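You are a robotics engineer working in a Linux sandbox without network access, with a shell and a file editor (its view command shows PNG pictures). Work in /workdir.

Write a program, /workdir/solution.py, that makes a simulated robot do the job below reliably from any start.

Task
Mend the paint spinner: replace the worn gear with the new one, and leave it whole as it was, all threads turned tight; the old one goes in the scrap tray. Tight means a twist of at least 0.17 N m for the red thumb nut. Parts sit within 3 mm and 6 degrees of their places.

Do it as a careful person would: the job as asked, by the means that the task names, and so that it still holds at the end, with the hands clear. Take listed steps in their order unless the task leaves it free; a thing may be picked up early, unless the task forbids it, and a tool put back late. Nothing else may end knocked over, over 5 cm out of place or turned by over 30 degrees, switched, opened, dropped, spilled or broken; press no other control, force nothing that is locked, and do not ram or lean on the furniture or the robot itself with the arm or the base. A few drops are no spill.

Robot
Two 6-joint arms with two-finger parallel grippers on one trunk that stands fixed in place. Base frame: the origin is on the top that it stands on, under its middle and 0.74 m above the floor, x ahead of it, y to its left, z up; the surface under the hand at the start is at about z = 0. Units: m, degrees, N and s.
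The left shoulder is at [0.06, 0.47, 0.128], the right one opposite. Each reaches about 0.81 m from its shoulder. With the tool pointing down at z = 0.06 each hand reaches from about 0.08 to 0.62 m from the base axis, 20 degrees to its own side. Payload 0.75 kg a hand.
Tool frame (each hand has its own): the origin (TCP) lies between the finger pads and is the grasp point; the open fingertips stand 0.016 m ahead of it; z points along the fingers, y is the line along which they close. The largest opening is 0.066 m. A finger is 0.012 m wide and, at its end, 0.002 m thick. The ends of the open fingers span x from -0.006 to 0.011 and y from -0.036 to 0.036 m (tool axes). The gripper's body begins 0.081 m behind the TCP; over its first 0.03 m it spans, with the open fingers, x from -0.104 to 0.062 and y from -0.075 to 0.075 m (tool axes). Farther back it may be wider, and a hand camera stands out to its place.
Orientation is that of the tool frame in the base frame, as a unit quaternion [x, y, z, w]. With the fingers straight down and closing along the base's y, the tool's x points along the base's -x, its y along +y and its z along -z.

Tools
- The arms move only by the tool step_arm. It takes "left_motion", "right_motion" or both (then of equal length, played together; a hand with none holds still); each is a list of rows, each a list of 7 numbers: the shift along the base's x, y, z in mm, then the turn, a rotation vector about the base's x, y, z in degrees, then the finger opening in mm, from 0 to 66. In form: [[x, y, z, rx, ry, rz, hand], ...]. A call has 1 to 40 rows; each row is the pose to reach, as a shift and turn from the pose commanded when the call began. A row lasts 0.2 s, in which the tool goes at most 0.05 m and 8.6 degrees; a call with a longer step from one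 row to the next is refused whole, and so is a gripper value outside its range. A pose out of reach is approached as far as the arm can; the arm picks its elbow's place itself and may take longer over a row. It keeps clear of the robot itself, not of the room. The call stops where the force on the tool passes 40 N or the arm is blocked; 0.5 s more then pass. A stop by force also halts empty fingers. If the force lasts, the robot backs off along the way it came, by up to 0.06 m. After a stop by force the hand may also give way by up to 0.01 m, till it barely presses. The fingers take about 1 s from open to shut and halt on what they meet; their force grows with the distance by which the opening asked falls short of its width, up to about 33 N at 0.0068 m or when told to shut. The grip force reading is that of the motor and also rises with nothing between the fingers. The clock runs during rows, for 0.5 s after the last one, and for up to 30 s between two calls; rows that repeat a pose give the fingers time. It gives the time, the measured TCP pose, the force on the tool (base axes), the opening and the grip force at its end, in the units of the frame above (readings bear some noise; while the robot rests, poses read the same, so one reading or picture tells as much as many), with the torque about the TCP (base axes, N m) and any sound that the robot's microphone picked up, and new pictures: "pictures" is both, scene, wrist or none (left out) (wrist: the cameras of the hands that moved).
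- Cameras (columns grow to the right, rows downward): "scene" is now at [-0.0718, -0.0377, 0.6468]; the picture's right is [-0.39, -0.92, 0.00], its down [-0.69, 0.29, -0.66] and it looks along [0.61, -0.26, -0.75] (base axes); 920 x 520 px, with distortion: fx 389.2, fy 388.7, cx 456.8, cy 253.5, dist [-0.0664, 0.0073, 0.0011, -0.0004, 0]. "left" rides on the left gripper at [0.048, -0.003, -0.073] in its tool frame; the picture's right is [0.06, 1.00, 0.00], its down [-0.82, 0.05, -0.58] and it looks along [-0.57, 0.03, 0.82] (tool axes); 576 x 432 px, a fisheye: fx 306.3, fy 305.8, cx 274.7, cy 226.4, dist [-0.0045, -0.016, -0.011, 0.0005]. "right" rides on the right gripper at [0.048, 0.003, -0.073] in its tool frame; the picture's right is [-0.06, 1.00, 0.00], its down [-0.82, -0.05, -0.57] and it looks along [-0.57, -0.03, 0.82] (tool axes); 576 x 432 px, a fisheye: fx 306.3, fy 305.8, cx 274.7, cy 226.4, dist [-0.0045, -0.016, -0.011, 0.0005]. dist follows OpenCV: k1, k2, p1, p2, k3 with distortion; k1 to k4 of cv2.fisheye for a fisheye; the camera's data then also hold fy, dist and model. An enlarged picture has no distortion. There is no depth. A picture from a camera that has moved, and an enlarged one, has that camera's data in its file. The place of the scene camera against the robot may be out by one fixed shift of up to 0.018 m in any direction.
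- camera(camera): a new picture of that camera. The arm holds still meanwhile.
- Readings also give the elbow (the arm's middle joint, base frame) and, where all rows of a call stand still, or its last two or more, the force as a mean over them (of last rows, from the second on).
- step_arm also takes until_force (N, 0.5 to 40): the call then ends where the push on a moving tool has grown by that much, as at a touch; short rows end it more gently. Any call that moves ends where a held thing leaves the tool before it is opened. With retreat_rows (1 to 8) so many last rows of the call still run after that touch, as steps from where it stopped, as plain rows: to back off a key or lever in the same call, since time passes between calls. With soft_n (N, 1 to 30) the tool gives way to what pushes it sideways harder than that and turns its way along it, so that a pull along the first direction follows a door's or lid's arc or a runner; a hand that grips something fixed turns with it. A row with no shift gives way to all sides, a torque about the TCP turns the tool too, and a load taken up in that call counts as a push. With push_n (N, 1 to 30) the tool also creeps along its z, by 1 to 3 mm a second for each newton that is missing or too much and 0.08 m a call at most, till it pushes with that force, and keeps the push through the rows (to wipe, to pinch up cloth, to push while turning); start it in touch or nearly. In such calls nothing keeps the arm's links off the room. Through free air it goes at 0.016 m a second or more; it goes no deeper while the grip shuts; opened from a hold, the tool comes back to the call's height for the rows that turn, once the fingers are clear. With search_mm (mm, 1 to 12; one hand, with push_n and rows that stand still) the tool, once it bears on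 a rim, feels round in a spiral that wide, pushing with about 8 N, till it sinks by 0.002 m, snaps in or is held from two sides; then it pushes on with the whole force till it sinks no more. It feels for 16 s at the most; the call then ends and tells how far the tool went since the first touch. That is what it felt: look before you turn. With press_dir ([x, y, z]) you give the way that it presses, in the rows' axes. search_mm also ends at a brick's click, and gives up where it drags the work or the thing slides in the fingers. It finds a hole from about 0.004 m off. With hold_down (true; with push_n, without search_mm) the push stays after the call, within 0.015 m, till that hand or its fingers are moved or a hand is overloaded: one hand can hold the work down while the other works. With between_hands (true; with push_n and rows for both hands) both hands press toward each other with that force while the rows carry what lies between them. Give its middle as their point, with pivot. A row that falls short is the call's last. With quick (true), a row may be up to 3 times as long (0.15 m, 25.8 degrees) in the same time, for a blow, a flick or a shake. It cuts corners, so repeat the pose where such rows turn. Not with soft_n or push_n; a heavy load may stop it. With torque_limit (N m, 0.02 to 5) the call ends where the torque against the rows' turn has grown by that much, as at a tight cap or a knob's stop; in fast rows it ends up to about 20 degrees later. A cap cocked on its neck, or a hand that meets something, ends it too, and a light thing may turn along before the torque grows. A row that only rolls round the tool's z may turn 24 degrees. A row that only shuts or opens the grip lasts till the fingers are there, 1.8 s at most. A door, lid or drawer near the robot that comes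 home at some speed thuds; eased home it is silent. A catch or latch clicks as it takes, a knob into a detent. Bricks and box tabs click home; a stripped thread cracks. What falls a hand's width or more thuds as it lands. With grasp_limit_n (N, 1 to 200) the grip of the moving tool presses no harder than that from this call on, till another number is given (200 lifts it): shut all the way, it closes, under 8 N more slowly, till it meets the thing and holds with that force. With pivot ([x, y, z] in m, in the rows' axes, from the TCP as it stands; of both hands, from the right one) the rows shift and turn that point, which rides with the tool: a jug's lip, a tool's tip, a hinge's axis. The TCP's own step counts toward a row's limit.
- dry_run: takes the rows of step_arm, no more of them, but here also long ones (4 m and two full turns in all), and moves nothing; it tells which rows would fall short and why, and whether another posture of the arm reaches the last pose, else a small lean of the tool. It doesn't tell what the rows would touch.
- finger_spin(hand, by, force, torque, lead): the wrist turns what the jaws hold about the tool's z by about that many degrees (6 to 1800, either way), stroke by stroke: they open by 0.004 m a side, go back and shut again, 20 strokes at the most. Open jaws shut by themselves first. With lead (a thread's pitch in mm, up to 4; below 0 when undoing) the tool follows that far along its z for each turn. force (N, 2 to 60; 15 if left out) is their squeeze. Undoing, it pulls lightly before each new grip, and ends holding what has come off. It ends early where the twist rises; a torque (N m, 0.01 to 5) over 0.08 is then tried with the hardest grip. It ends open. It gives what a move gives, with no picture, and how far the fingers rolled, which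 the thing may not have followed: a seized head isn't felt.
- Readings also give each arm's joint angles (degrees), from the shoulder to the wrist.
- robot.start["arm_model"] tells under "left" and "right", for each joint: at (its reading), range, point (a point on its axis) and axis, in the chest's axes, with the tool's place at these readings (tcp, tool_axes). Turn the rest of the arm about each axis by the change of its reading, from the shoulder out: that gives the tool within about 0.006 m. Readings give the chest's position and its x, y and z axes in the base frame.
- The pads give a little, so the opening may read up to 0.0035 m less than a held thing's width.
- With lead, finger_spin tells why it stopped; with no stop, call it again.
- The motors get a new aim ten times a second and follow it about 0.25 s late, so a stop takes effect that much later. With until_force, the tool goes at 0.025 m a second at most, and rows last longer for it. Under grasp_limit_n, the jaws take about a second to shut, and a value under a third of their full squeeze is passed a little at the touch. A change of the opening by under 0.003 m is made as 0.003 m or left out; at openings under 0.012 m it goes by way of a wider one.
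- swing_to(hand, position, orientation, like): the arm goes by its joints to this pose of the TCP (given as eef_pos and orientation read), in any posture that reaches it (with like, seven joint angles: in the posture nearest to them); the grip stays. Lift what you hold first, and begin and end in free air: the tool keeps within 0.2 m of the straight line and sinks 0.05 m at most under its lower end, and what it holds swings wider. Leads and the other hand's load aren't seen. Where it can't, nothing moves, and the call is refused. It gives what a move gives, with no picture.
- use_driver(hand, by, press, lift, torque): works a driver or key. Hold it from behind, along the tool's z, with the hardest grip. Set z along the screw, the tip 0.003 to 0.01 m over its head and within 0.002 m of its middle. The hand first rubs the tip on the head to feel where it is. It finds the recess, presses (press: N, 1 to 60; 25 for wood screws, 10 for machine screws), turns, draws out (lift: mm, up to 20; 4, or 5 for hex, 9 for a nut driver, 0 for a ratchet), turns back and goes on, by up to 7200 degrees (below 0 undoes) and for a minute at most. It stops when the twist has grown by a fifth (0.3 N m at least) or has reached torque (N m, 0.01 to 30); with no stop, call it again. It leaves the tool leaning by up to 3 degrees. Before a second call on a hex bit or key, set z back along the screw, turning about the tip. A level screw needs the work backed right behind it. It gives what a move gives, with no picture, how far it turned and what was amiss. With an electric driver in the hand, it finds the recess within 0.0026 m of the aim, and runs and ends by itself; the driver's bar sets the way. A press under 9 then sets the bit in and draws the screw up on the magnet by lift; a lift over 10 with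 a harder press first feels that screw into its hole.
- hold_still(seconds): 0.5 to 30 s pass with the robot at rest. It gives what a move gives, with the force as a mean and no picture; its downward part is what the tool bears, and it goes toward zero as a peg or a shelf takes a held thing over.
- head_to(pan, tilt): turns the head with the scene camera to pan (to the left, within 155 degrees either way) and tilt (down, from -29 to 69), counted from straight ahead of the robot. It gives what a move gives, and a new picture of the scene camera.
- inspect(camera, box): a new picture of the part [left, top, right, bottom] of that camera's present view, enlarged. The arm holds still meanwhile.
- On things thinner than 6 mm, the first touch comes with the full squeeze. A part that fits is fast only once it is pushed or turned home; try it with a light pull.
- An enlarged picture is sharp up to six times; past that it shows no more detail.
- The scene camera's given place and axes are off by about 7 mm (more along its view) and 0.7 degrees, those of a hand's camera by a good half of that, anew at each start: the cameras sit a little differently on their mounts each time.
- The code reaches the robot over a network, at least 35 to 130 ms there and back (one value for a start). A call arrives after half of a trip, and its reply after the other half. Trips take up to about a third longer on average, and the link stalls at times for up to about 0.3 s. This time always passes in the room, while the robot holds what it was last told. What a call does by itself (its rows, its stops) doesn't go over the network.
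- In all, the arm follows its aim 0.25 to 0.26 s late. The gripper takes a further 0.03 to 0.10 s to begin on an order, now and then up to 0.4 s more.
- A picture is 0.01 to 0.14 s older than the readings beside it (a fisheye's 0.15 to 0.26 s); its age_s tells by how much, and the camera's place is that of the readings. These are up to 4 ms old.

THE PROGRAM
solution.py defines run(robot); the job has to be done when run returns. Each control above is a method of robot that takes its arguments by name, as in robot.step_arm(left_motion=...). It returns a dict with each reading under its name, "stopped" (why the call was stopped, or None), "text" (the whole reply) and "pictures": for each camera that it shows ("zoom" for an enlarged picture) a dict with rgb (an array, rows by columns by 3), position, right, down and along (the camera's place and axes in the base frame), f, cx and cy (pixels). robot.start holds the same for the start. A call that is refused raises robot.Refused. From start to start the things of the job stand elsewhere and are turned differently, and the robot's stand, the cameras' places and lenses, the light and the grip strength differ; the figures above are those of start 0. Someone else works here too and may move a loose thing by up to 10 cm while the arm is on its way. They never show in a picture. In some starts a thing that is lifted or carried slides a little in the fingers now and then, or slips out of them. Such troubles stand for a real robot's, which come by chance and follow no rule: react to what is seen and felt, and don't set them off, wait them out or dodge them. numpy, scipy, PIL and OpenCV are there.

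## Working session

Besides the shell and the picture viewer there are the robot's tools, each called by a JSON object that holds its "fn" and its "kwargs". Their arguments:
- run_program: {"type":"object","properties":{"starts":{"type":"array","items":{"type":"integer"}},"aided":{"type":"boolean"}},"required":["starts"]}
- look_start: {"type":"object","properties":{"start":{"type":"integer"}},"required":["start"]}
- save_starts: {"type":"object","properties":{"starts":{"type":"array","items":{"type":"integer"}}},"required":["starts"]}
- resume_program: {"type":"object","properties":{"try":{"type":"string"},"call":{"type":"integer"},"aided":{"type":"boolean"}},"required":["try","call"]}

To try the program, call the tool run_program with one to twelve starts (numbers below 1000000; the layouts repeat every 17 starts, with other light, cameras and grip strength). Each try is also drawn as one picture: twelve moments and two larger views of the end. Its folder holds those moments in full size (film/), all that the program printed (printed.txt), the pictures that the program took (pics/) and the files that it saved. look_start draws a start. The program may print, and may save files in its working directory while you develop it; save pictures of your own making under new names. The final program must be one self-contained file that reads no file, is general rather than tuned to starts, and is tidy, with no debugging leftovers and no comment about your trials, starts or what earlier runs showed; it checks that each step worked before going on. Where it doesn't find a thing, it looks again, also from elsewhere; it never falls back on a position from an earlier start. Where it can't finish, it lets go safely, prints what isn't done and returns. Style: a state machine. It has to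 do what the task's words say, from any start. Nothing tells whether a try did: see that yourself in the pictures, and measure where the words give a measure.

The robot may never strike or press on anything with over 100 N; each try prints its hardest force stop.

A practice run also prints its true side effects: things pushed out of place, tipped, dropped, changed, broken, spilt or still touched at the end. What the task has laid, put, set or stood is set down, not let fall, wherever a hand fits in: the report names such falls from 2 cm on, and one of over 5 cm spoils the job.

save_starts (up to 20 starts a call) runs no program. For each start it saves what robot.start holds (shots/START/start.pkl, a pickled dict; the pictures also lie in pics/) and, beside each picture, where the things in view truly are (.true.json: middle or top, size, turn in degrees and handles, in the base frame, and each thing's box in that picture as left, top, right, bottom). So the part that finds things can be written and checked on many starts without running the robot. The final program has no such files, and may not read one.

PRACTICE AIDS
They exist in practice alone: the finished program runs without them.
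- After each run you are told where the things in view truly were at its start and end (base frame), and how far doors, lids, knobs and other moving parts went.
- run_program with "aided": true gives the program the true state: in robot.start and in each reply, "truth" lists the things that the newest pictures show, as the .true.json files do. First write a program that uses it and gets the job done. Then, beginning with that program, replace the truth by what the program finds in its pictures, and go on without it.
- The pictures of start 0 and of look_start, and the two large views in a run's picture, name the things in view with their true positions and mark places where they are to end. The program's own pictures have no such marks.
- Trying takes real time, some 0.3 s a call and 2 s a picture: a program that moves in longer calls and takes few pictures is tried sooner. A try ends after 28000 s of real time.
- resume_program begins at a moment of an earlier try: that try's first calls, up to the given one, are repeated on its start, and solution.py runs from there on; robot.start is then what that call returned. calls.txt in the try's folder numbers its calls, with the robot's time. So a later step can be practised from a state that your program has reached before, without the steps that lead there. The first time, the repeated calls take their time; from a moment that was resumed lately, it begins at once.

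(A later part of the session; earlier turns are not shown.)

{"fn": "run_program", "kwargs": {"starts": [1,8,43,41,32,28,6,13], "aided": true}}

```text
start 1: the program ran to its end; ended at 401 s after 195 calls; force stops 0; side effects: none; picture: runs/032_start1/film.png
truly, at the start (base frame, m): paint spinner base middle [0.408, -0.03, 0.049], turned -80.0 degrees; new gear middle [0.396, -0.226, 0.019], turned -151.0 degrees; grey platter middle [0.408, -0.03, 0.068], turned -80.0 degrees; red thumb nut middle [0.408, -0.03, 0.085], turned -80.0 degrees; spinner scrap top [0.371, -0.323, 0.012], turned -90.0 degrees; scrap tray middle [0.371, -0.323, 0.021], turned -90.0 degrees; brown work board middle [0.353, -0.048, 0.004], turned -90.0 degrees; leaflet middle [0.629, -0.127, 0.133], turned -91.0 degrees
truly, at the end (base frame, m): paint spinner base middle [0.371, -0.086, 0.049], turned -80.0 degrees; new gear middle [0.397, -0.227, 0.019], turned -151.0 degrees; orange gear bridge middle [0.371, -0.085, 0.053], turned -80.0 degrees; grey platter middle [0.371, -0.086, 0.068], turned -98.0 degrees; red thumb nut middle [0.297, -0.032, 0.015], turned -24.0 degrees; worn gear middle [0.376, -0.119, 0.036], turned -80.0 degrees; spinner scrap top [0.373, -0.323, 0.012], turned -90.0 degrees; scrap tray middle [0.373, -0.323, 0.021], turned -90.0 degrees
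7] yaw -61.0 d [ 1.7 -0.5 -0.1] 3.0s
[174 355s]     move [295.4 -31.6 134.9] e [ 0.55  1.32  0.69  0.25 -0.06  0.04] w 46.2 F [4.4, 4.6, 1.9]
[175 359s]     settle [293.1 -29.4  43.4] e [-3.31  0.7  -1.4  -0.29  0.44  0.48] w 46.2 F [-2.7, -1.9, -2.2]
[176 362s]     settle [293.9 -28.7  44.2] e [-2.51  1.4  -0.54  0.1   0.1   0.23] w 46.2 F [-2.1, -1.7, -1.4]
[177 366s]     settle [293.7 -28.1  44. ] e [-2.7   2.   -0.77  0.29 -0.07  0.11] w 46.2 F [-0.1, 2.6, -1.1]
[178 369s]     settle [293.3 -29.8  44.4] e [-3.09  0.29 -0.32 -0.16  0.05 -0.  ] w 46.2 F [-4.1, -2.2, -2.3]
[179 372s]     settle [293.6 -29.3  44.7] e [-2.81  0.8  -0.04  0.1   0.1   0.  ] w 46.2 F [-3.4, -1.1, -1.8]
[180 375s]     settle [295.2 -27.6  46.8] e [-1.21  2.5   2.02  0.4  -0.1   0.11] w 46.2 F [-3.0, 0.8, 0.0]
[181 378s]     settle [294.4 -28.7  44.1] e [-2.02  1.4  -0.65  0.21  0.07  0.23] w 46.2 F [0.9, 8.1, 1.0]
[182 382s]     settle [294.7 -28.9  45.7] e [-1.71  1.2   0.97 -0.01  0.13  0.11] w 46.2 F [0.5, 7.1, 0.6]
[183 383s]     press [291.  -28.9  33.6] e [-4.    3.87  4.88  0.71 -0.14  0.48] w 46.2 F [-5.2, -1.0, 7.3]
[184 384s]     press [290.6 -28.5  32.5] e [-4.21  4.63  5.8   0.83 -0.11  0.48] w 46.2 F [-5.2, 1.1, 7.7]
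[185 384s]     press [290.2 -28.3  30.9] e [-4.43  5.09  6.11  0.98  0.04  0.37] w 46.2 F [-4.0, 3.0, 9.3]
[186 385s]     press [288.1 -29.6  26.8] e [-6.32  4.26  4.09  0.47  0.36  0.37] w 46.2 F [-7.9, -4.9, 5.7]
[188 388s]     grip [285.1 -29.   27.2] e [-2.99  0.6   0.41 -0.02  0.36  0.25] w 19.2 F [-4.7, -1.2, 0.3] q7 89.4 tw -0.13
[188 388s]   tipped [292.2 -31.5  15.7] tilt [0. 0.] yaw 152.1 0 [ 146.5 -203.7   -0.8] tilt [0. 0.] yaw 162.0 0 q [62.61 34.61 77.74  0.97 68.16 89.44]
RETRIEVE: the fingers have not got the red nut
[188 388s] STATE GIVE_UP red nut real 2658
[190 390s]     grip [286.7 -29.8  27.4] e [ 1.58 -0.79  0.2   0.    0.01 -0.  ] w 41.4 F [-0.6, 2.9, 0.0] q7 89.2 tw -0.06
[191 393s]     move [291.  -32.8 136.7] e [ 5.95 -3.83  2.54  0.04 -0.27 -0.37] w 41.1 F [0.2, 1.7, 1.3]
[194 396s]     grip [287.4 -29.8 136.1] e [ 0.1   1.   -0.51  0.11 -0.03  0.11] w 63.3 F [4.4, 7.5, 2.4] q7 89.6 tw -0.03
[195 400s]     move [ 289.4 -460.8  228.4] e [-0.6  -0.75 -1.56 -0.02  0.25  0.1 ] w 63.3 F [1.2, 0.0, 0.1]
Not done: park the red nut, park the platter, park the bridge, park the black gear, scrap the worn gear, fit the new gear, fit the black gear, fit the bridge, fit the platter, fit the red nut, tighten the nut, put the spinner back.

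start 8: the program ran to its end; ended at 197 s after 122 calls; force stops 0; side effects: none; picture: runs/032_start8/film.png
truly, at the start (base frame, m): paint spinner base middle [0.308, -0.044, 0.049], turned -92.0 degrees; new gear middle [0.435, -0.018, 0.019], turned 69.0 degrees; grey platter middle [0.308, -0.044, 0.068], turned -92.0 degrees; red thumb nut middle [0.308, -0.044, 0.085], turned -92.0 degrees; spinner scrap top [0.335, -0.288, 0.012], turned -36.0 degrees; brown work board middle [0.349, -0.055, 0.004], turned -89.0 degrees; scrap tray middle [0.335, -0.288, 0.021], turned -36.0 degrees; leaflet middle [0.617, -0.047, 0.133], turned -90.0 degrees
truly, at the end (base frame, m): paint spinner base middle [0.311, -0.047, 0.049], turned -95.0 degrees; new gear middle [0.434, -0.018, 0.019], turned 69.0 degrees; grey platter middle [0.31, -0.047, 0.068], turned -95.0 degrees; red thumb nut middle [0.405, -0.158, 0.015], turned -33.0 degrees; spinner scrap top [0.334, -0.288, 0.012], turned -36.0 degrees; brown work board middle [0.349, -0.056, 0.004], turned -89.0 degrees; scrap tray middle [0.334, -0.288, 0.021], turned -36.0 degrees; leaflet middle [0.617, -0.047, 0.133], turned -90.0 degrees
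.14 11.94  1.2  -1.39  0.  ] w 21.9 F [1.5, 2.1, 0.2]
[100 166s] STATE RETRIEVE red nut real 655
[101 170s]     move [372.1 -89.  135. ] e [ 0.7  -0.8   0.15  0.16 -0.25 -0.17] w 21.9 F [1.0, 0.1, -0.6]
[102 170s]   see red nut m 0.94 [355.3 -77.9  65.1] tilt [-0.1  0.2] yaw 149.1 d [-16.1  10.3   0.8] 1.2s
[102 170s] STATE PICK red nut real 665
[103 173s]     move [353.5 -77.8 134.2] e [-1.74 -0.23 -0.59 -0.19  0.07  0.02] w 21.9 F [-2.2, -2.3, -2.3]
[104 173s]   see red nut m 0.96 [355.3 -77.6  65.2] tilt [0.2 0.2] yaw 149.2 d [0.  0.2 0.1] 0.2s
[105 174s]     move [355.2 -78.2 135.3] e [-0.37 -0.88  0.5   0.02  0.15 -0.15] w 46.1 F [-4.0, -6.6, -3.9]
[106 178s]     settle [355.4 -76.8  99.5] e [-0.67 -0.21 -1.78 -0.14 -0.    0.06] w 46.1 F [1.8, 2.6, -0.7]
[107 178s]   see red nut m 0.97 [355.4 -77.5  65.3] tilt [0.1 0.1] yaw 149.1 d [0.1 0.2 0. ] 0.2s
[108 179s]     press [354.  -78.2  84.6] e [-1.4  -0.71 -0.67 -0.28  0.13  0.07] w 46.1 F [-3.5, -4.7, 0.7]
[110 182s]     grip [354.  -79.2  84.9] e [-0.   -1.    0.29 -0.26  0.    0.  ] w 23.5 F [2.4, 3.5, 0.6] q7 0.0 tw 0.07
[111 186s]     move [354.8 -77.7 137.3] e [ 0.73  0.48  2.53  0.3  -0.37 -0.06] w 22.4 F [3.2, 3.8, 1.0]
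[112 186s]   see red nut m 0.88 [357.4 -74.6 117.7] tilt [-0.6 -0.8] yaw 147.5 d [ 1.2  1.2 -0. ] 0.2s
[112 186s]   hold [-4.1 -0.2 19.7] tilt [-1.   0.1] yaw -4.5
[112 186s] STATE PARK red nut real 699
[113 188s]     move [ 409.3 -162.2  135.7] e [-0.02 -0.51  0.92  0.    0.05 -0.21] w 22.4 F [-2.1, -1.0, -2.0]
[114 188s]   see red nut m 0.80 [ 409.7 -158.6  116.1] tilt [ 0.4 -0.1] yaw -90.2 d [-0.1 -0.   0.1] 0.2s
[114 188s]   hold [-4.  -0.1 19.5] tilt [-1.1  0.5] yaw -4.5
[115 190s]     move [ 410.2 -163.3   35.2] e [ 0.77  0.3  -1.17 -0.02 -0.07 -0.23] w 22.4 F [4.2, 2.7, -0.1]
[116 191s]     press [ 409.3 -163.3   30.8] e [-0.14  0.31 -1.59 -0.01  0.09 -0.32] w 22.4 F [-0.2, -0.2, 2.0]
[117 192s]     press [ 409.2 -163.4   28.6] e [-0.24  0.21 -0.79 -0.08  0.18 -0.32] w 22.4 F [-1.0, 0.1, 5.7]
[118 192s]     press [ 409.3 -163.3   28.4] e [-0.14  0.31  2.01 -0.08  0.18 -0.32] w 22.4 F [0.9, 1.5, 11.4]
[120 195s]     grip [ 409.1 -163.2   28.5] e [-0.2   0.1   0.11  0.16 -0.01 -0.  ] w 44.4 F [0.2, 0.6, 0.2] q7 -43.0 tw 0.01
[121 197s]     move [ 410.5 -162.3  135.7] e [ 1.2   0.98  0.92  0.2  -0.12  0.12] w 44.4 F [6.2, 4.6, 1.4]
[122 197s]   see red nut m 0.78 [ 409.8 -160.7   12.9] tilt [-0.2  0.8] yaw -90.3 d [-0.  -1.1  4. ] 0.2s
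[122 197s] STATE PICK platter real 731

start 43: the program ran to its end; ended at 171 s after 111 calls; force stops 0; side effects: none; picture: runs/032_start43/film.png
truly, at the start (base frame, m): paint spinner base middle [0.377, 0.034, 0.049], turned -76.0 degrees; new gear middle [0.352, -0.132, 0.019], turned 94.0 degrees; grey platter middle [0.377, 0.034, 0.068], turned -76.0 degrees; red thumb nut middle [0.377, 0.034, 0.085], turned -76.0 degrees; spinner scrap top [0.249, -0.232, 0.012], turned -21.0 degrees; scrap tray middle [0.249, -0.232, 0.021], turned -21.0 degrees; brown work board middle [0.328, -0.039, 0.004], turned -94.0 degrees; leaflet middle [0.617, -0.047, 0.133], turned -90.0 degrees
truly, at the end (base frame, m): paint spinner base middle [0.277, -0.023, 0.049], turned -76.0 degrees; new gear middle [0.352, -0.132, 0.019], turned 94.0 degrees; orange gear bridge middle [0.277, -0.023, 0.053], turned -76.0 degrees; grey platter middle [0.277, -0.023, 0.068], turned -76.0 degrees; red thumb nut middle [0.335, -0.34, 0.015], turned -153.0 degrees; worn gear middle [0.285, -0.056, 0.036], turned -76.0 degrees; spinner scrap top [0.249, -0.232, 0.012], turned -21.0 degrees; scrap tray middle [0.249, -0.232, 0.021], turned -21.0 degrees; brown work board middle [0.328, -0.039, 0.004], turned -94.0 degrees; leaflet middle [0.617, -0.047, 0.133], turned -90.0 degrees
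] tilt [-0.1  0. ] yaw -8.8 d [0.1 0.2 1.1] 0.2s
[91 139s]     grip [282.7 -26.6 104.4] e [ 1.02 -1.83  1.35 -0.25  0.08  0.12] w 23.0 F [1.3, 2.7, 0.3] q7 159.7 tw 0.02
[92 143s]     roll [282.2 -25.8 105.4] e [ 0.52 -1.02  1.46 -0.05  0.08 -0.71] w 22.2 F [0.6, -0.3, 1.2] q7 -159.4 tw -0.12
[93 144s]     grip [282.8 -24.8 105.2] e [ 1.11 -0.02  1.18  0.3  -0.14 -0.19] w 34.3 F [3.6, 9.0, 0.5] q7 -159.9 tw -0.10
[94 147s]     roll [281.9 -25.9 105.3] e [ 0.22 -1.13  1.35 -0.02  0.16  0.93] w 34.3 F [-2.0, -3.6, -2.9] q7 158.9 tw 0.08
[95 147s]   see platter m 0.97 [282.6 -25.2  59.1] tilt [-0.  -0.1] yaw -19.2 d [-0.5 -0.2 -0.1] 0.1s
[96 147s]   see red nut m 0.95 [282.7 -25.   84.6] tilt [-0.  -0.2] yaw -14.0 d [-0.3 -0.   0.7] 0.2s
[97 149s]     grip [282.7 -25.3 105.6] e [ 1.02 -0.53  1.66  0.07  0.07  0.12] w 22.6 F [-1.9, -3.9, 0.1] q7 159.7 tw -0.03
[98 152s]     roll [283.1 -25.4 107. ] e [ 1.42 -0.63  2.18  0.1   0.02 -0.61] w 22.6 F [1.4, 2.2, 1.2] q7 -159.6 tw -0.07
[99 154s]     move [283.  -25.  119.7] e [ 1.34 -0.24  1.79  0.29 -0.15 -0.24] w 22.6 F [4.0, 7.1, 2.0]
[100 156s]     move [282.8 -26.  135.5] e [ 1.17 -1.25  0.38  0.09  0.01 -0.06] w 22.6 F [1.9, 4.9, 0.9]
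[101 156s]   see red nut m 0.76 [282.9 -26.1 114.8] tilt [ 0.1 -0.4] yaw -17.5 d [ 0.4 -0.5  1.7] 0.2s
[101 156s]   hold [-0.   0.1 20.8] tilt [ 0.2 -0.4] yaw 1.0
[101 156s] STATE PARK red nut real 709
[102 162s]     move [ 341.8 -341.7  136.1] e [ 0.83 -1.21  0.95 -0.01 -0.05 -0.09] w 22.6 F [3.5, -0.5, -1.0]
[103 162s]   see red nut m 0.92 [ 341.4 -341.5  115.3] tilt [ 0.7 -0. ] yaw -89.9 d [-0.2  0.  -0. ] 0.2s
[103 162s]   hold [-0.1  0.2 20.8] tilt [0.1 0.3] yaw 0.9
[104 164s]     move [ 339.9 -342.6   36. ] e [-0.17 -2.47 -1.98 -0.12  0.    0.1 ] w 22.6 F [0.9, -1.5, -2.5]
[105 165s]     press [ 339.3 -342.7   32.4] e [-0.79 -2.62 -1.57 -0.1  -0.15  0.2 ] w 22.6 F [1.5, -1.1, 1.4]
[106 166s]     press [ 339.  -342.6   29.6] e [-1.1  -2.51 -1.38 -0.19  0.09  0.2 ] w 22.6 F [1.1, 0.0, 2.5]
[107 166s]     press [ 339.1 -342.5   29.4] e [-1.   -2.4   1.42 -0.19  0.09  0.2 ] w 22.6 F [-1.8, -1.7, 11.6]
[109 168s]     grip [ 339.5 -342.1   29.6] e [ 0.4   0.4   0.2   0.08 -0.08 -0.  ] w 44.5 F [2.6, 1.4, -1.1] q7 -66.3 tw -0.02
[110 171s]     move [ 338.1 -343.1  135.1] e [-1.04 -0.59 -0.1   0.09 -0.09  0.05] w 44.5 F [0.6, -0.2, -1.2]
[111 171s]   see red nut m 0.78 [ 337.5 -344.    12.5] tilt [ 0.5 -0.3] yaw -89.8 d [-1.3 -1.4  3.8] 0.2s
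[111 171s] STATE PICK platter real 754

start 41: the program ran to its end; ended at 158 s after 106 calls; force stops 0; side effects: none; picture: runs/032_start41/film.png
truly, at the start (base frame, m): paint spinner base middle [0.361, 0.034, 0.049], turned -102.0 degrees; new gear middle [0.402, -0.108, 0.019], turned -93.0 degrees; grey platter middle [0.361, 0.034, 0.068], turned -102.0 degrees; red thumb nut middle [0.361, 0.034, 0.085], turned -102.0 degrees; spinner scrap top [0.273, -0.183, 0.012], turned 12.0 degrees; scrap tray middle [0.273, -0.183, 0.021], turned 12.0 degrees; brown work board middle [0.337, -0.05, 0.004], turned -91.0 degrees; leaflet middle [0.631, -0.05, 0.133], turned -90.0 degrees
truly, at the end (base frame, m): paint spinner base middle [0.27, -0.011, 0.049], turned -103.0 degrees; new gear middle [0.402, -0.108, 0.019], turned -93.0 degrees; orange gear bridge middle [0.27, -0.011, 0.053], turned -103.0 degrees; grey platter middle [0.27, -0.011, 0.068], turned -103.0 degrees; red thumb nut middle [0.321, -0.305, 0.015], turned -174.0 degrees; worn gear middle [0.263, -0.045, 0.036], turned -103.0 degrees; spinner scrap top [0.273, -0.184, 0.012], turned 12.0 degrees; scrap tray middle [0.273, -0.184, 0.021], turned 12.0 degrees; brown work board middle [0.337, -0.05, 0.004], turned -91.0 degrees; leaflet middle [0.631, -0.05, 0.133], turned -90.0 degrees
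.8  80.1] tilt [ 0.  -0.1] yaw -19.6 d [-0.2 -0.4  0.7] 0.3s
[85 125s]     grip [264.3  -4.6 100.4] e [0.06 0.68 3.18 0.18 0.   0.39] w 23.8 F [3.6, 8.0, 4.4] q7 159.6 tw 0.10
[86 129s]     roll [264.7  -4.7 101.1] e [ 0.47  0.58  3.    0.35 -0.02 -0.69] w 23.8 F [3.1, 9.8, 2.6] q7 -159.4 tw -0.09
[87 130s]     grip [264.4  -4.7 101.1] e [ 0.16  0.57  3.    0.36 -0.03 -0.08] w 33.9 F [0.4, 2.5, -1.2] q7 -159.9 tw -0.11
[88 133s]     roll [263.8  -5.  102.4] e [-0.35  0.27  4.29  0.18  0.    0.72] w 33.9 F [-2.3, -4.9, -1.1] q7 159.3 tw 0.13
[89 133s]   see platter m 0.91 [264.2  -4.9  55.9] tilt [-0.1  0. ] yaw -12.9 d [ 0.1 -0.1  0.2] 0.1s
[90 133s]   see red nut m 0.95 [264.2  -4.7  81.4] tilt [-0.1 -0.2] yaw -20.3 d [-0.   0.1  1.3] 0.2s
[91 135s]     grip [264.2  -5.2 102.3] e [-0.05  0.07  4.19  0.17  0.01  0.24] w 23.5 F [2.5, 6.5, 4.9] q7 159.7 tw -0.11
[92 138s]     roll [264.3  -4.7 103.1] e [ 0.05  0.57  4.12  0.35 -0.02 -0.57] w 23.5 F [3.1, 7.5, 3.2] q7 -159.5 tw -0.13
[93 140s]     move [263.3  -6.4 115.4] e [-0.89 -1.11  3.39  0.06  0.11 -0.19] w 23.5 F [-4.1, -7.5, -2.6]
[94 142s]     move [263.5  -6.1 134.3] e [-0.73 -0.88  2.28 -0.04  0.07 -0.09] w 23.5 F [-2.8, -4.6, -2.9]
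[95 142s]   see red nut m 0.85 [263.8  -5.9 113.3] tilt [0.5 0.1] yaw -20.5 d [0.4 0.4 0.8] 0.2s
[95 142s]   hold [ 0.6 -0.1 21. ] tilt [ 0.2 -0.5] yaw -3.3
[95 142s] STATE PARK red nut real 632
[97 149s]     move [ 321.6 -298.9  134.7] e [ 0.46  1.02  2.7   0.31  0.01 -0.06] w 23.5 F [0.4, 0.7, -0.1]
[98 149s]   see red nut m 0.77 [ 321.4 -299.2  113.5] tilt [ 0.3 -0.6] yaw -90.0 d [-0.   0.2 -0.2] 0.2s
[98 149s]   hold [ 0.5 -0.  21.1] tilt [-0.1 -0.2] yaw -3.4
[99 151s]     move [ 319.7 -297.3   38.4] e [-0.35  2.18  3.25  0.16  0.02  0.07] w 23.5 F [-1.4, -0.9, -1.3]
[100 152s]     press [ 320.3 -297.5   31.5] e [ 0.24  2.03  0.34  0.12 -0.01  0.17] w 23.5 F [0.3, 0.4, 2.3]
[101 153s]     press [ 320.9 -297.    29.1] e [ 0.77  2.48  0.94  0.11 -0.02  0.15] w 23.5 F [0.6, 0.7, 2.9]
[102 154s]     press [ 320.6 -297.4   28.6] e [ 0.48  2.17  3.44  0.11 -0.02  0.14] w 23.5 F [-0.1, 0.5, 12.6]
[104 156s]     grip [ 320.8 -297.1   28.8] e [ 0.21  0.29  0.21  0.08 -0.08 -0.  ] w 45.6 F [-1.7, -2.0, -1.2] q7 -53.5 tw -0.01
[105 158s]     move [ 320.4 -296.7  134.6] e [-0.18  0.66  2.61  0.17  0.01  0.19] w 45.6 F [-3.1, -1.6, -1.2]
[106 158s]   see red nut m 0.80 [ 320.2 -297.9   10.7] tilt [0.7 0.5] yaw -89.3 d [ 0.3 -0.6  3.1] 0.2s
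[106 158s] STATE PICK platter real 676

start 32: the program ran to its end; ended at 165 s after 104 calls; force stops 0; side effects: none; picture: runs/032_start32/film.png
truly, at the start (base frame, m): paint spinner base middle [0.305, -0.002, 0.049], turned -125.0 degrees; new gear middle [0.417, -0.163, 0.019], turned -171.0 degrees; grey platter middle [0.305, -0.002, 0.068], turned -125.0 degrees; red thumb nut middle [0.305, -0.002, 0.085], turned -125.0 degrees; spinner scrap top [0.347, -0.344, 0.012], turned -91.0 degrees; scrap tray middle [0.347, -0.344, 0.021], turned -91.0 degrees; brown work board middle [0.331, -0.069, 0.004], turned -91.0 degrees; leaflet middle [0.62, -0.027, 0.133], turned -93.0 degrees
truly, at the end (base frame, m): paint spinner base middle [0.295, -0.033, 0.049], turned -126.0 degrees; new gear middle [0.417, -0.163, 0.019], turned -171.0 degrees; orange gear bridge middle [0.295, -0.033, 0.053], turned -126.0 degrees; grey platter middle [0.295, -0.033, 0.068], turned -126.0 degrees; red thumb nut middle [0.218, -0.272, 0.015], turned 156.0 degrees; worn gear middle [0.275, -0.061, 0.036], turned -126.0 degrees; spinner scrap top [0.347, -0.344, 0.012], turned -91.0 degrees; scrap tray middle [0.347, -0.344, 0.021], turned -91.0 degrees; brown work board middle [0.331, -0.069, 0.004], turned -91.0 degrees
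m 0.96 [283.7 -26.9  80.2] tilt [-0.1 -0. ] yaw -2.8 d [-0.3  0.2  1. ] 0.3s
[83 132s]     grip [283.8 -26.3 100. ] e [ 0.95  0.24  1.54  0.26 -0.09  0.23] w 22.7 F [0.5, -2.1, -0.4] q7 159.6 tw 0.04
[84 136s]     roll [284.7 -26.5 100.7] e [ 1.85  0.07  1.36  0.32 -0.04 -1.  ] w 22.4 F [0.7, 2.2, 0.1] q7 -159.2 tw -0.10
[85 137s]     grip [284.3 -26.4 100.7] e [ 1.45  0.16  1.36  0.34 -0.04 -0.53] w 34.5 F [4.1, 7.6, 1.8] q7 -159.7 tw -0.08
[86 140s]     roll [282.4 -26.6 100.3] e [-0.36 -0.05  1.    0.21  0.16  0.81] w 34.5 F [2.2, 1.1, -1.1] q7 159.1 tw 0.07
[87 140s]   see platter m 0.90 [283.6 -27.5  55.6] tilt [0. 0.] yaw -7.3 d [-0.3 -0.2 -0. ] 0.1s
[88 140s]   see red nut m 0.94 [283.7 -27.   81.1] tilt [ 0.  -0.2] yaw 2.3 d [-0.  -0.1  0.9] 0.2s
[89 142s]     grip [283.8 -27.8 100.1] e [ 1.03 -1.24  0.77 -0.15  0.02 -0.16] w 22.7 F [4.0, 5.4, 1.4] q7 160.0 tw 0.12
[90 145s]     roll [283.3 -27.5 101.2] e [ 0.53 -0.94  0.99  0.04  0.09 -0.63] w 22.4 F [0.8, 0.0, 0.4] q7 -159.5 tw -0.09
[91 147s]     move [284.1 -25.4 115.4] e [ 1.28  1.19  2.15  0.54 -0.2  -0.16] w 22.4 F [3.6, 7.0, 1.3]
[92 149s]     move [283.4 -27.5 132.6] e [ 0.6  -0.97  0.84 -0.   -0.02 -0.11] w 22.4 F [0.7, -0.5, -1.5]
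[93 149s]   see red nut m 0.79 [283.8 -27.1 113.3] tilt [ 0.1 -0.6] yaw -3.3 d [-0.1 -0.1  0.8] 0.2s
[93 149s]   hold [ 0.6  0.1 19.3] tilt [ 0.5 -0.2] yaw -3.8
[93 149s] STATE PARK red nut real 634
[95 156s]     move [ 210.6 -270.2  131.9] e [0.28 0.3  0.18 0.17 0.03 0.21] w 22.4 F [0.9, 2.7, 0.2]
[96 156s]   see red nut m 0.83 [ 210.5 -270.4  112.4] tilt [ 0.2 -0.3] yaw -89.9 d [-0.   0.2 -0.2] 0.2s
[96 156s]   hold [ 0.4  0.1 19.5] tilt [0.4 0.1] yaw -3.7
[97 158s]     move [ 211.4 -268.2   35.2] e [ 1.3   1.47  1.96  0.26 -0.2  -0.07] w 22.4 F [0.2, 0.7, -0.8]
[98 159s]     press [ 210.9 -267.7   30.6] e [ 0.79  2.04  1.31  0.26  0.09 -0.18] w 22.4 F [0.2, 1.8, 3.7]
[99 160s]     press [ 210.5 -268.4   27.6] e [ 0.46  1.29  1.31  0.25  0.07 -0.13] w 22.4 F [-1.4, 0.9, 3.4]
[100 161s]     press [ 210.8 -268.    26.4] e [ 0.71  1.68  3.11  0.41  0.06 -0.14] w 22.4 F [-0.1, 0.1, 11.9]
[102 162s]     grip [ 210.8 -268.1   26.5] e [-0.01 -0.08  0.11 -0.07  0.09  0.  ] w 44.5 F [2.4, 1.6, -1.8] q7 -33.7 tw 0.08
[103 165s]     move [ 209.2 -268.5  133. ] e [-1.57 -0.46  1.26  0.19  0.02  0.11] w 44.5 F [-1.2, -2.7, -1.7]
[104 165s]   see red nut m 0.79 [ 210.5 -268.1    9.8] tilt [-0.1 -0.1] yaw -89.8 d [-0.2 -0.   2.9] 0.2s
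[104 165s] STATE PICK platter real 680

start 28: the program ran to its end; ended at 159 s after 107 calls; force stops 0; side effects: none; picture: runs/032_start28/film.png
truly, at the start (base frame, m): paint spinner base middle [0.361, 0.011, 0.049], turned -115.0 degrees; new gear middle [0.336, -0.131, 0.019], turned 173.0 degrees; grey platter middle [0.361, 0.011, 0.068], turned -115.0 degrees; red thumb nut middle [0.361, 0.011, 0.085], turned -115.0 degrees; spinner scrap top [0.304, -0.275, 0.012], turned 174.0 degrees; scrap tray middle [0.304, -0.275, 0.021], turned 174.0 degrees; brown work board middle [0.347, -0.029, 0.004], turned -91.0 degrees; leaflet middle [0.624, -0.05, 0.133], turned -92.0 degrees
truly, at the end (base frame, m): paint spinner base middle [0.278, -0.022, 0.049], turned -114.0 degrees; new gear middle [0.335, -0.131, 0.019], turned 173.0 degrees; orange gear bridge middle [0.278, -0.022, 0.053], turned -114.0 degrees; grey platter middle [0.278, -0.022, 0.068], turned -114.0 degrees; red thumb nut middle [0.221, -0.157, 0.015], turned 155.0 degrees; spinner scrap top [0.304, -0.275, 0.012], turned 174.0 degrees; scrap tray middle [0.304, -0.275, 0.021], turned 174.0 degrees; brown work board middle [0.346, -0.029, 0.004], turned -91.0 degrees; leaflet middle [0.624, -0.05, 0.133], turned -92.0 degrees
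  1.98  0.18 -0.02  0.13] w 23.0 F [-0.1, -2.1, 0.1] q7 159.7 tw 0.01
[86 129s]     roll [273.7 -12.5 103.5] e [ 1.49 -0.26  1.88  0.28 -0.21 -0.92] w 22.5 F [-1.0, -0.6, 1.2] q7 -159.2 tw -0.12
[87 130s]     grip [272.9 -12.8 103.5] e [ 0.69 -0.55  1.9   0.21 -0.   -0.45] w 34.4 F [-1.1, -0.4, -1.7] q7 -159.7 tw -0.06
[88 134s]     roll [272.6 -12.7 103.9] e [ 0.38 -0.45  2.29  0.12  0.05  0.88] w 34.4 F [1.6, 2.2, -1.4] q7 159.0 tw 0.08
[89 134s]   see platter m 1.00 [272.6 -13.5  57.1] tilt [0.1 0. ] yaw 5.9 d [-0.2 -0.1  0.1] 0.1s
[90 134s]   see red nut m 0.98 [272.9 -13.3  82.6] tilt [ 0. -0.] yaw 5.1 d [-0.1 -0.1  1. ] 0.2s
[91 135s]     grip [272.7 -13.4 103.7] e [ 0.56 -1.16  2.14 -0.07 -0.08  0.15] w 22.8 F [3.7, 4.9, 2.3] q7 159.8 tw 0.10
[92 139s]     roll [273.2 -13.5 104.7] e [ 0.98 -1.23  2.2   0.06  0.07 -0.9 ] w 22.4 F [-1.7, -3.9, -0.1] q7 -159.3 tw -0.06
[93 141s]     move [272.2 -13.9 119. ] e [ 0.03 -1.6   3.52  0.18  0.12 -0.4 ] w 22.4 F [-3.0, -6.3, -1.1]
[94 143s]     move [273.2 -13.3 137. ] e [ 0.99 -1.07  3.51  0.32 -0.19 -0.2 ] w 22.4 F [-0.9, -4.4, -1.8]
[95 143s]   see red nut m 0.78 [273.3 -13.5 115.9] tilt [-0.3 -0.6] yaw 9.4 d [ 0.3 -0.4  0.9] 0.2s
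[95 143s]   hold [-0.2  0.3 21.1] tilt [0.3 0.1] yaw -4.6
[95 143s] STATE PARK red nut real 634
[97 149s]     move [ 219.7 -151.2  134.5] e [-0.42 -0.37  1.02 -0.05  0.09  0.12] w 22.4 F [-0.8, -1.2, -1.6]
[98 149s]   see red nut m 0.85 [ 219.5 -150.8  113.4] tilt [-0.5 -0.1] yaw -90.0 d [0.1 0.1 0. ] 0.2s
[98 149s]   hold [-0.2  0.1 21.1] tilt [ 0.1 -0.5] yaw -4.5
[99 152s]     move [ 219.4 -150.3   38.1] e [-0.92 -0.04  1.58 -0.1   0.12 -0.12] w 22.4 F [-0.3, -0.7, -0.3]
[100 152s]     press [ 219.3 -150.2   33.3] e [-0.97  0.12  0.73  0.13  0.15 -0.18] w 22.4 F [0.5, -0.1, 2.7]
[101 153s]     press [ 219.6 -150.1   29.8] e [-0.73  0.17  0.31  0.03  0.06 -0.13] w 22.4 F [-0.1, 0.7, 3.2]
[102 154s]     press [ 219.3 -150.1   29. ] e [-1.02  0.15  2.51  0.03  0.05 -0.14] w 22.4 F [-1.8, -2.7, 9.9]
[103 155s]     press [ 219.2 -149.9   28.8] e [-1.08  0.34  5.23  0.19  0.04 -0.15] w 22.4 F [-0.2, 0.3, 17.0]
[105 157s]     grip [ 219.6 -150.1   28.9] e [ 0.41 -0.19  0.1   0.    0.   -0.08] w 44.4 F [2.2, 2.6, -0.9] q7 -22.6 tw 0.06
[106 159s]     move [ 219.2 -150.5  135. ] e [ 0.01 -0.57  1.56  0.3  -0.06 -0.17] w 44.4 F [2.0, 3.9, -0.1]
[107 159s]   see red nut m 0.87 [ 219.1 -150.    10.9] tilt [-0.1  1.1] yaw -90.4 d [ 0.3 -0.5  3.2] 0.2s
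[107 159s] STATE PICK platter real 687

start 6: the program ran to its end; ended at 169 s after 110 calls; force stops 0; side effects: none; picture: runs/032_start6/film.png
truly, at the start (base frame, m): paint spinner base middle [0.277, -0.009, 0.049], turned -58.0 degrees; new gear middle [0.416, -0.181, 0.019], turned -28.0 degrees; grey platter middle [0.277, -0.009, 0.068], turned -58.0 degrees; red thumb nut middle [0.277, -0.009, 0.085], turned -58.0 degrees; spinner scrap top [0.36, -0.306, 0.012], turned -88.0 degrees; brown work board middle [0.332, -0.032, 0.004], turned -88.0 degrees; scrap tray middle [0.36, -0.306, 0.021], turned -88.0 degrees; leaflet middle [0.62, -0.07, 0.133], turned -91.0 degrees
truly, at the end (base frame, m): paint spinner base middle [0.271, -0.009, 0.049], turned -54.0 degrees; new gear middle [0.416, -0.181, 0.019], turned -28.0 degrees; orange gear bridge middle [0.271, -0.009, 0.053], turned -54.0 degrees; grey platter middle [0.271, -0.009, 0.068], turned -54.0 degrees; red thumb nut middle [0.227, -0.249, 0.015], turned -83.0 degrees; worn gear middle [0.292, -0.037, 0.036], turned -54.0 degrees; spinner scrap top [0.36, -0.306, 0.012], turned -88.0 degrees; scrap tray middle [0.36, -0.306, 0.021], turned -88.0 degrees; brown work board middle [0.332, -0.032, 0.004], turned -88.0 degrees; leaflet middle [0.62, -0.07, 0.133], turned -91.0 degrees
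, 0.3]
[88 138s]   see red nut m 0.71 [ 252.1 -192.9   14.7] tilt [1.3 0.3] yaw -75.2 d [ 2.8  3.2 -4.7] 0.4s
[89 140s]     move [ 255.4 -191.4  134.3] e [ 0.59  0.8  -0.23  0.11 -0.16  0.17] w 46.1 F [4.1, 4.8, 1.5]
[90 143s]     settle [ 256.  -187.4   51.1] e [ 1.05  1.86  0.24  0.22 -0.16  0.18] w 46.1 F [-0.4, -0.5, 0.5]
[91 143s]   see red nut m 0.85 [ 252.6 -192.1   10. ] tilt [0.  0.2] yaw -75.4 d [ 0.5  0.8 -4.8] 0.2s
[92 147s]     settle [ 254.1 -189.9   45.9] e [-1.1  -1.6  -0.18 -0.35  0.25  0.  ] w 46.1 F [0.0, 0.8, -2.0]
[93 150s]     settle [ 256.2 -187.9   46.8] e [ 0.99  0.4   0.75 -0.05 -0.11  0.1 ] w 46.1 F [-0.5, -0.4, -0.8]
[94 150s]   see red nut m 0.85 [ 252.7 -192.1   10.1] tilt [0.1 0.1] yaw -75.4 d [0.1 0.1 0.2] 0.2s
[95 151s]     press [ 253.8 -190.1   32.2] e [ 0.96  1.63  1.97  0.55 -0.24  0.22] w 46.1 F [-0.7, 1.1, 2.6]
[96 152s]     press [ 253.6 -190.9   30.1] e [ 1.1   1.31  1.84  0.47 -0.23  0.12] w 46.1 F [-0.3, -0.3, 3.6]
[98 154s]     grip [ 254.2 -191.5   29.8] e [ 0.6  -0.59 -0.29 -0.05 -0.15  0.1 ] w 24.0 F [2.1, 2.0, 0.0] q7 0.0 tw -0.03
[99 157s]     move [ 253.4 -191.7  134.5] e [-0.19 -0.81 -0.05  0.09 -0.14  0.05] w 24.0 F [1.7, 1.4, -0.3]
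[100 157s]   see red nut m 0.92 [ 252.4 -192.9  113.6] tilt [ 0.2 -0.1] yaw -75.2 d [ 0.5 -0.6 -1.2] 0.2s
[100 157s]   hold [ 1.6  0.2 20.9] tilt [0.4 0.3] yaw 0.4
[100 157s] STATE PARK red nut real 623
[101 160s]     move [ 228.4 -248.3  134.5] e [-1.14  1.01 -0.03 -0.01 -0.18 -0.41] w 23.5 F [0.7, 0.4, 0.0]
[102 160s]   see red nut m 0.78 [ 228.6 -249.5  113.2] tilt [-0.6 -0. ] yaw -85.5 d [ 0.1  0.2 -0.4] 0.2s
[102 160s]   hold [ 1.4  0.  21.3] tilt [ 0.4 -0.1] yaw -4.5
[103 162s]     move [ 230.6 -248.7   37.5] e [ 0.45  0.04 -0.33  0.11  0.04 -0.15] w 23.5 F [0.8, 0.2, 0.2]
[104 163s]     press [ 230.2 -248.9   33.3] e [ 0.03 -0.13 -0.52  0.19 -0.04 -0.15] w 23.5 F [0.9, 0.6, 3.4]
[105 164s]     press [ 230.4 -248.5   29.9] e [ 0.21  0.28 -0.92  0.19 -0.04 -0.14] w 23.5 F [0.0, 0.2, 5.1]
[106 164s]     press [ 230.4 -248.4   29.8] e [ 0.21  0.38  1.98  0.19 -0.04 -0.14] w 23.5 F [-1.1, -2.0, 12.8]
[108 166s]     grip [ 230.4 -248.3   29.9] e [-0.    0.11  0.1  -0.08 -0.08  0.  ] w 45.6 F [0.9, 0.1, -1.5] q7 -33.4 tw -0.01
[109 169s]     move [ 229.4 -250.1  133.4] e [-0.94 -1.76 -1.15  0.   -0.18 -0.39] w 45.6 F [-1.6, -2.0, -1.6]
[110 169s]   see red nut m 0.82 [ 230.  -250.6   11.8] tilt [0.5 0.6] yaw -89.5 d [-0.2 -1.   3.3] 0.2s
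[110 169s] STATE PICK platter real 659

start 13: the program ran to its end; ended at 251 s after 158 calls; force stops 0; side effects: none; picture: runs/032_start13/film.png
truly, at the start (base frame, m): paint spinner base middle [0.378, -0.043, 0.049], turned -103.0 degrees; new gear middle [0.38, -0.246, 0.019], turned -66.0 degrees; grey platter middle [0.378, -0.043, 0.068], turned -103.0 degrees; red thumb nut middle [0.378, -0.043, 0.085], turned -103.0 degrees; spinner scrap top [0.356, -0.37, 0.012], turned -91.0 degrees; brown work board middle [0.342, -0.095, 0.004], turned -91.0 degrees; scrap tray middle [0.356, -0.37, 0.021], turned -91.0 degrees; leaflet middle [0.617, -0.047, 0.133], turned -90.0 degrees
truly, at the end (base frame, m): paint spinner base middle [0.355, -0.069, 0.049], turned -105.0 degrees; new gear middle [0.38, -0.246, 0.019], turned -66.0 degrees; orange gear bridge middle [0.356, -0.069, 0.053], turned -105.0 degrees; grey platter middle [0.356, -0.069, 0.068], turned -105.0 degrees; red thumb nut middle [0.332, -0.054, 0.071], turned -62.0 degrees; worn gear middle [0.346, -0.101, 0.036], turned -105.0 degrees; spinner scrap top [0.356, -0.37, 0.012], turned -91.0 degrees; scrap tray middle [0.356, -0.37, 0.021], turned -91.0 degrees; brown work board middle [0.342, -0.095, 0.004], turned -91.0 degrees
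e [-1.33  0.01 -1.74 -0.2   0.21 -0.01] w 45.4 F [-0.6, -1.0, -1.4]
[136 220s]   see red nut m 0.94 [336.8 -59.9  64.7] tilt [-0.3  0.6] yaw -20.0 d [ 0.1 -0.1  0.1] 0.3s
[137 224s]     settle [337.5 -58.  101.3] e [ 0.03  0.73  0.5   0.14 -0.12  0.14] w 45.4 F [1.7, 5.6, 0.8]
[138 224s]   see red nut m 0.95 [336.8 -59.8  65. ] tilt [-0.3  0.5] yaw -19.9 d [-0.   0.1  0.3] 0.2s
[139 225s]     press [334.9 -56.7  94.2] e [-1.92  2.98  9.21  0.96 -0.34  0.14] w 45.3 F [-7.2, -8.0, 8.7]
PICK: the fingers do not get round the red nut
[139 225s] STATE RECOVER red nut real 987
[141 228s]     grip [327.2 -50.9  94.7] e [-7.64  5.79  0.46  0.31  0.15  0.93] w 65.1 F [-1.5, 2.7, 1.3] q7 0.6 tw 0.00
[142 229s]     move [334.8 -56.9 135.5] e [-0.07 -0.27  1.37 -0.02 -0.03  0.01] w 65.5 F [-3.0, -3.8, -1.9]
[143 230s] STATE RETRIEVE red nut real 1019
[144 232s]     move [335.6 -60.3 134.1] e [-0.8  -1.05 -0.09 -0.33  0.06 -0.06] w 65.5 F [-2.1, -4.2, -2.4]
[145 232s]   see red nut m 0.87 [337.5 -59.9  64.7] tilt [-0.8  0.9] yaw -20.0 d [ 0.7 -0.1 -0.3] 0.2s
[145 232s] STATE PICK red nut real 1022
[146 233s]     move [337.6 -58.8 133.1] e [ 1.15 -0.02 -1.01 -0.07 -0.05 -0.13] w 65.5 F [5.5, 7.7, 1.4]
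[147 233s]   see red nut m 0.89 [337.  -60.1  65. ] tilt [-0.  1.] yaw -20.0 d [-0.4 -0.1  0.3] 0.2s
[148 236s]     move [337.  -58.  134.2] e [ 0.02  0.78  0.02  0.1  -0.27  0.23] w 45.0 F [3.2, 4.7, -0.2]
[149 239s]     settle [337.5 -57.7 101.2] e [-0.23  1.04  0.13  0.07 -0.1  -0.02] w 45.0 F [1.9, 2.6, -0.9]
[150 239s]   see red nut m 0.95 [337.1 -59.9  64.8] tilt [-0.4  0.5] yaw -20.0 d [ 0.   0.2 -0.2] 0.2s
[151 240s]     press [335.3 -56.5  94.1] e [-1.77  3.21  9.29  1.03 -0.56  0.24] w 44.9 F [-5.7, -6.6, 9.4]
PICK: the fingers do not get round the red nut
[151 240s] STATE GIVE_UP red nut real 1049
[153 242s]     grip [326.8 -51.3  94.7] e [-8.45  5.17  0.52  0.34  0.57  0.77] w 65.5 F [2.1, 9.4, 3.8] q7 0.4 tw -0.08
[154 244s]     move [333.  -55.  134.6] e [-2.27  1.46  0.48  0.29 -0.12  0.29] w 66.0 F [1.8, 3.2, 0.6]
[157 247s]     grip [332.5 -56.1 134.9] e [-0.1 -0.3  0.1 -0.   0.   0. ] w 66.0 F [-0.9, -2.5, -1.0] q7 0.4 tw 0.01
[158 251s]     move [ 291.1 -459.4  230.6] e [0.78 0.57 0.57 0.05 0.02 0.05] w 66.0 F [1.6, 0.8, 0.6]
Not done: park the red nut, park the platter, park the bridge, park the black gear, scrap the worn gear, fit the new gear, fit the black gear, fit the bridge, fit the platter, fit the red nut, tighten the nut, put the spinner back.
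```

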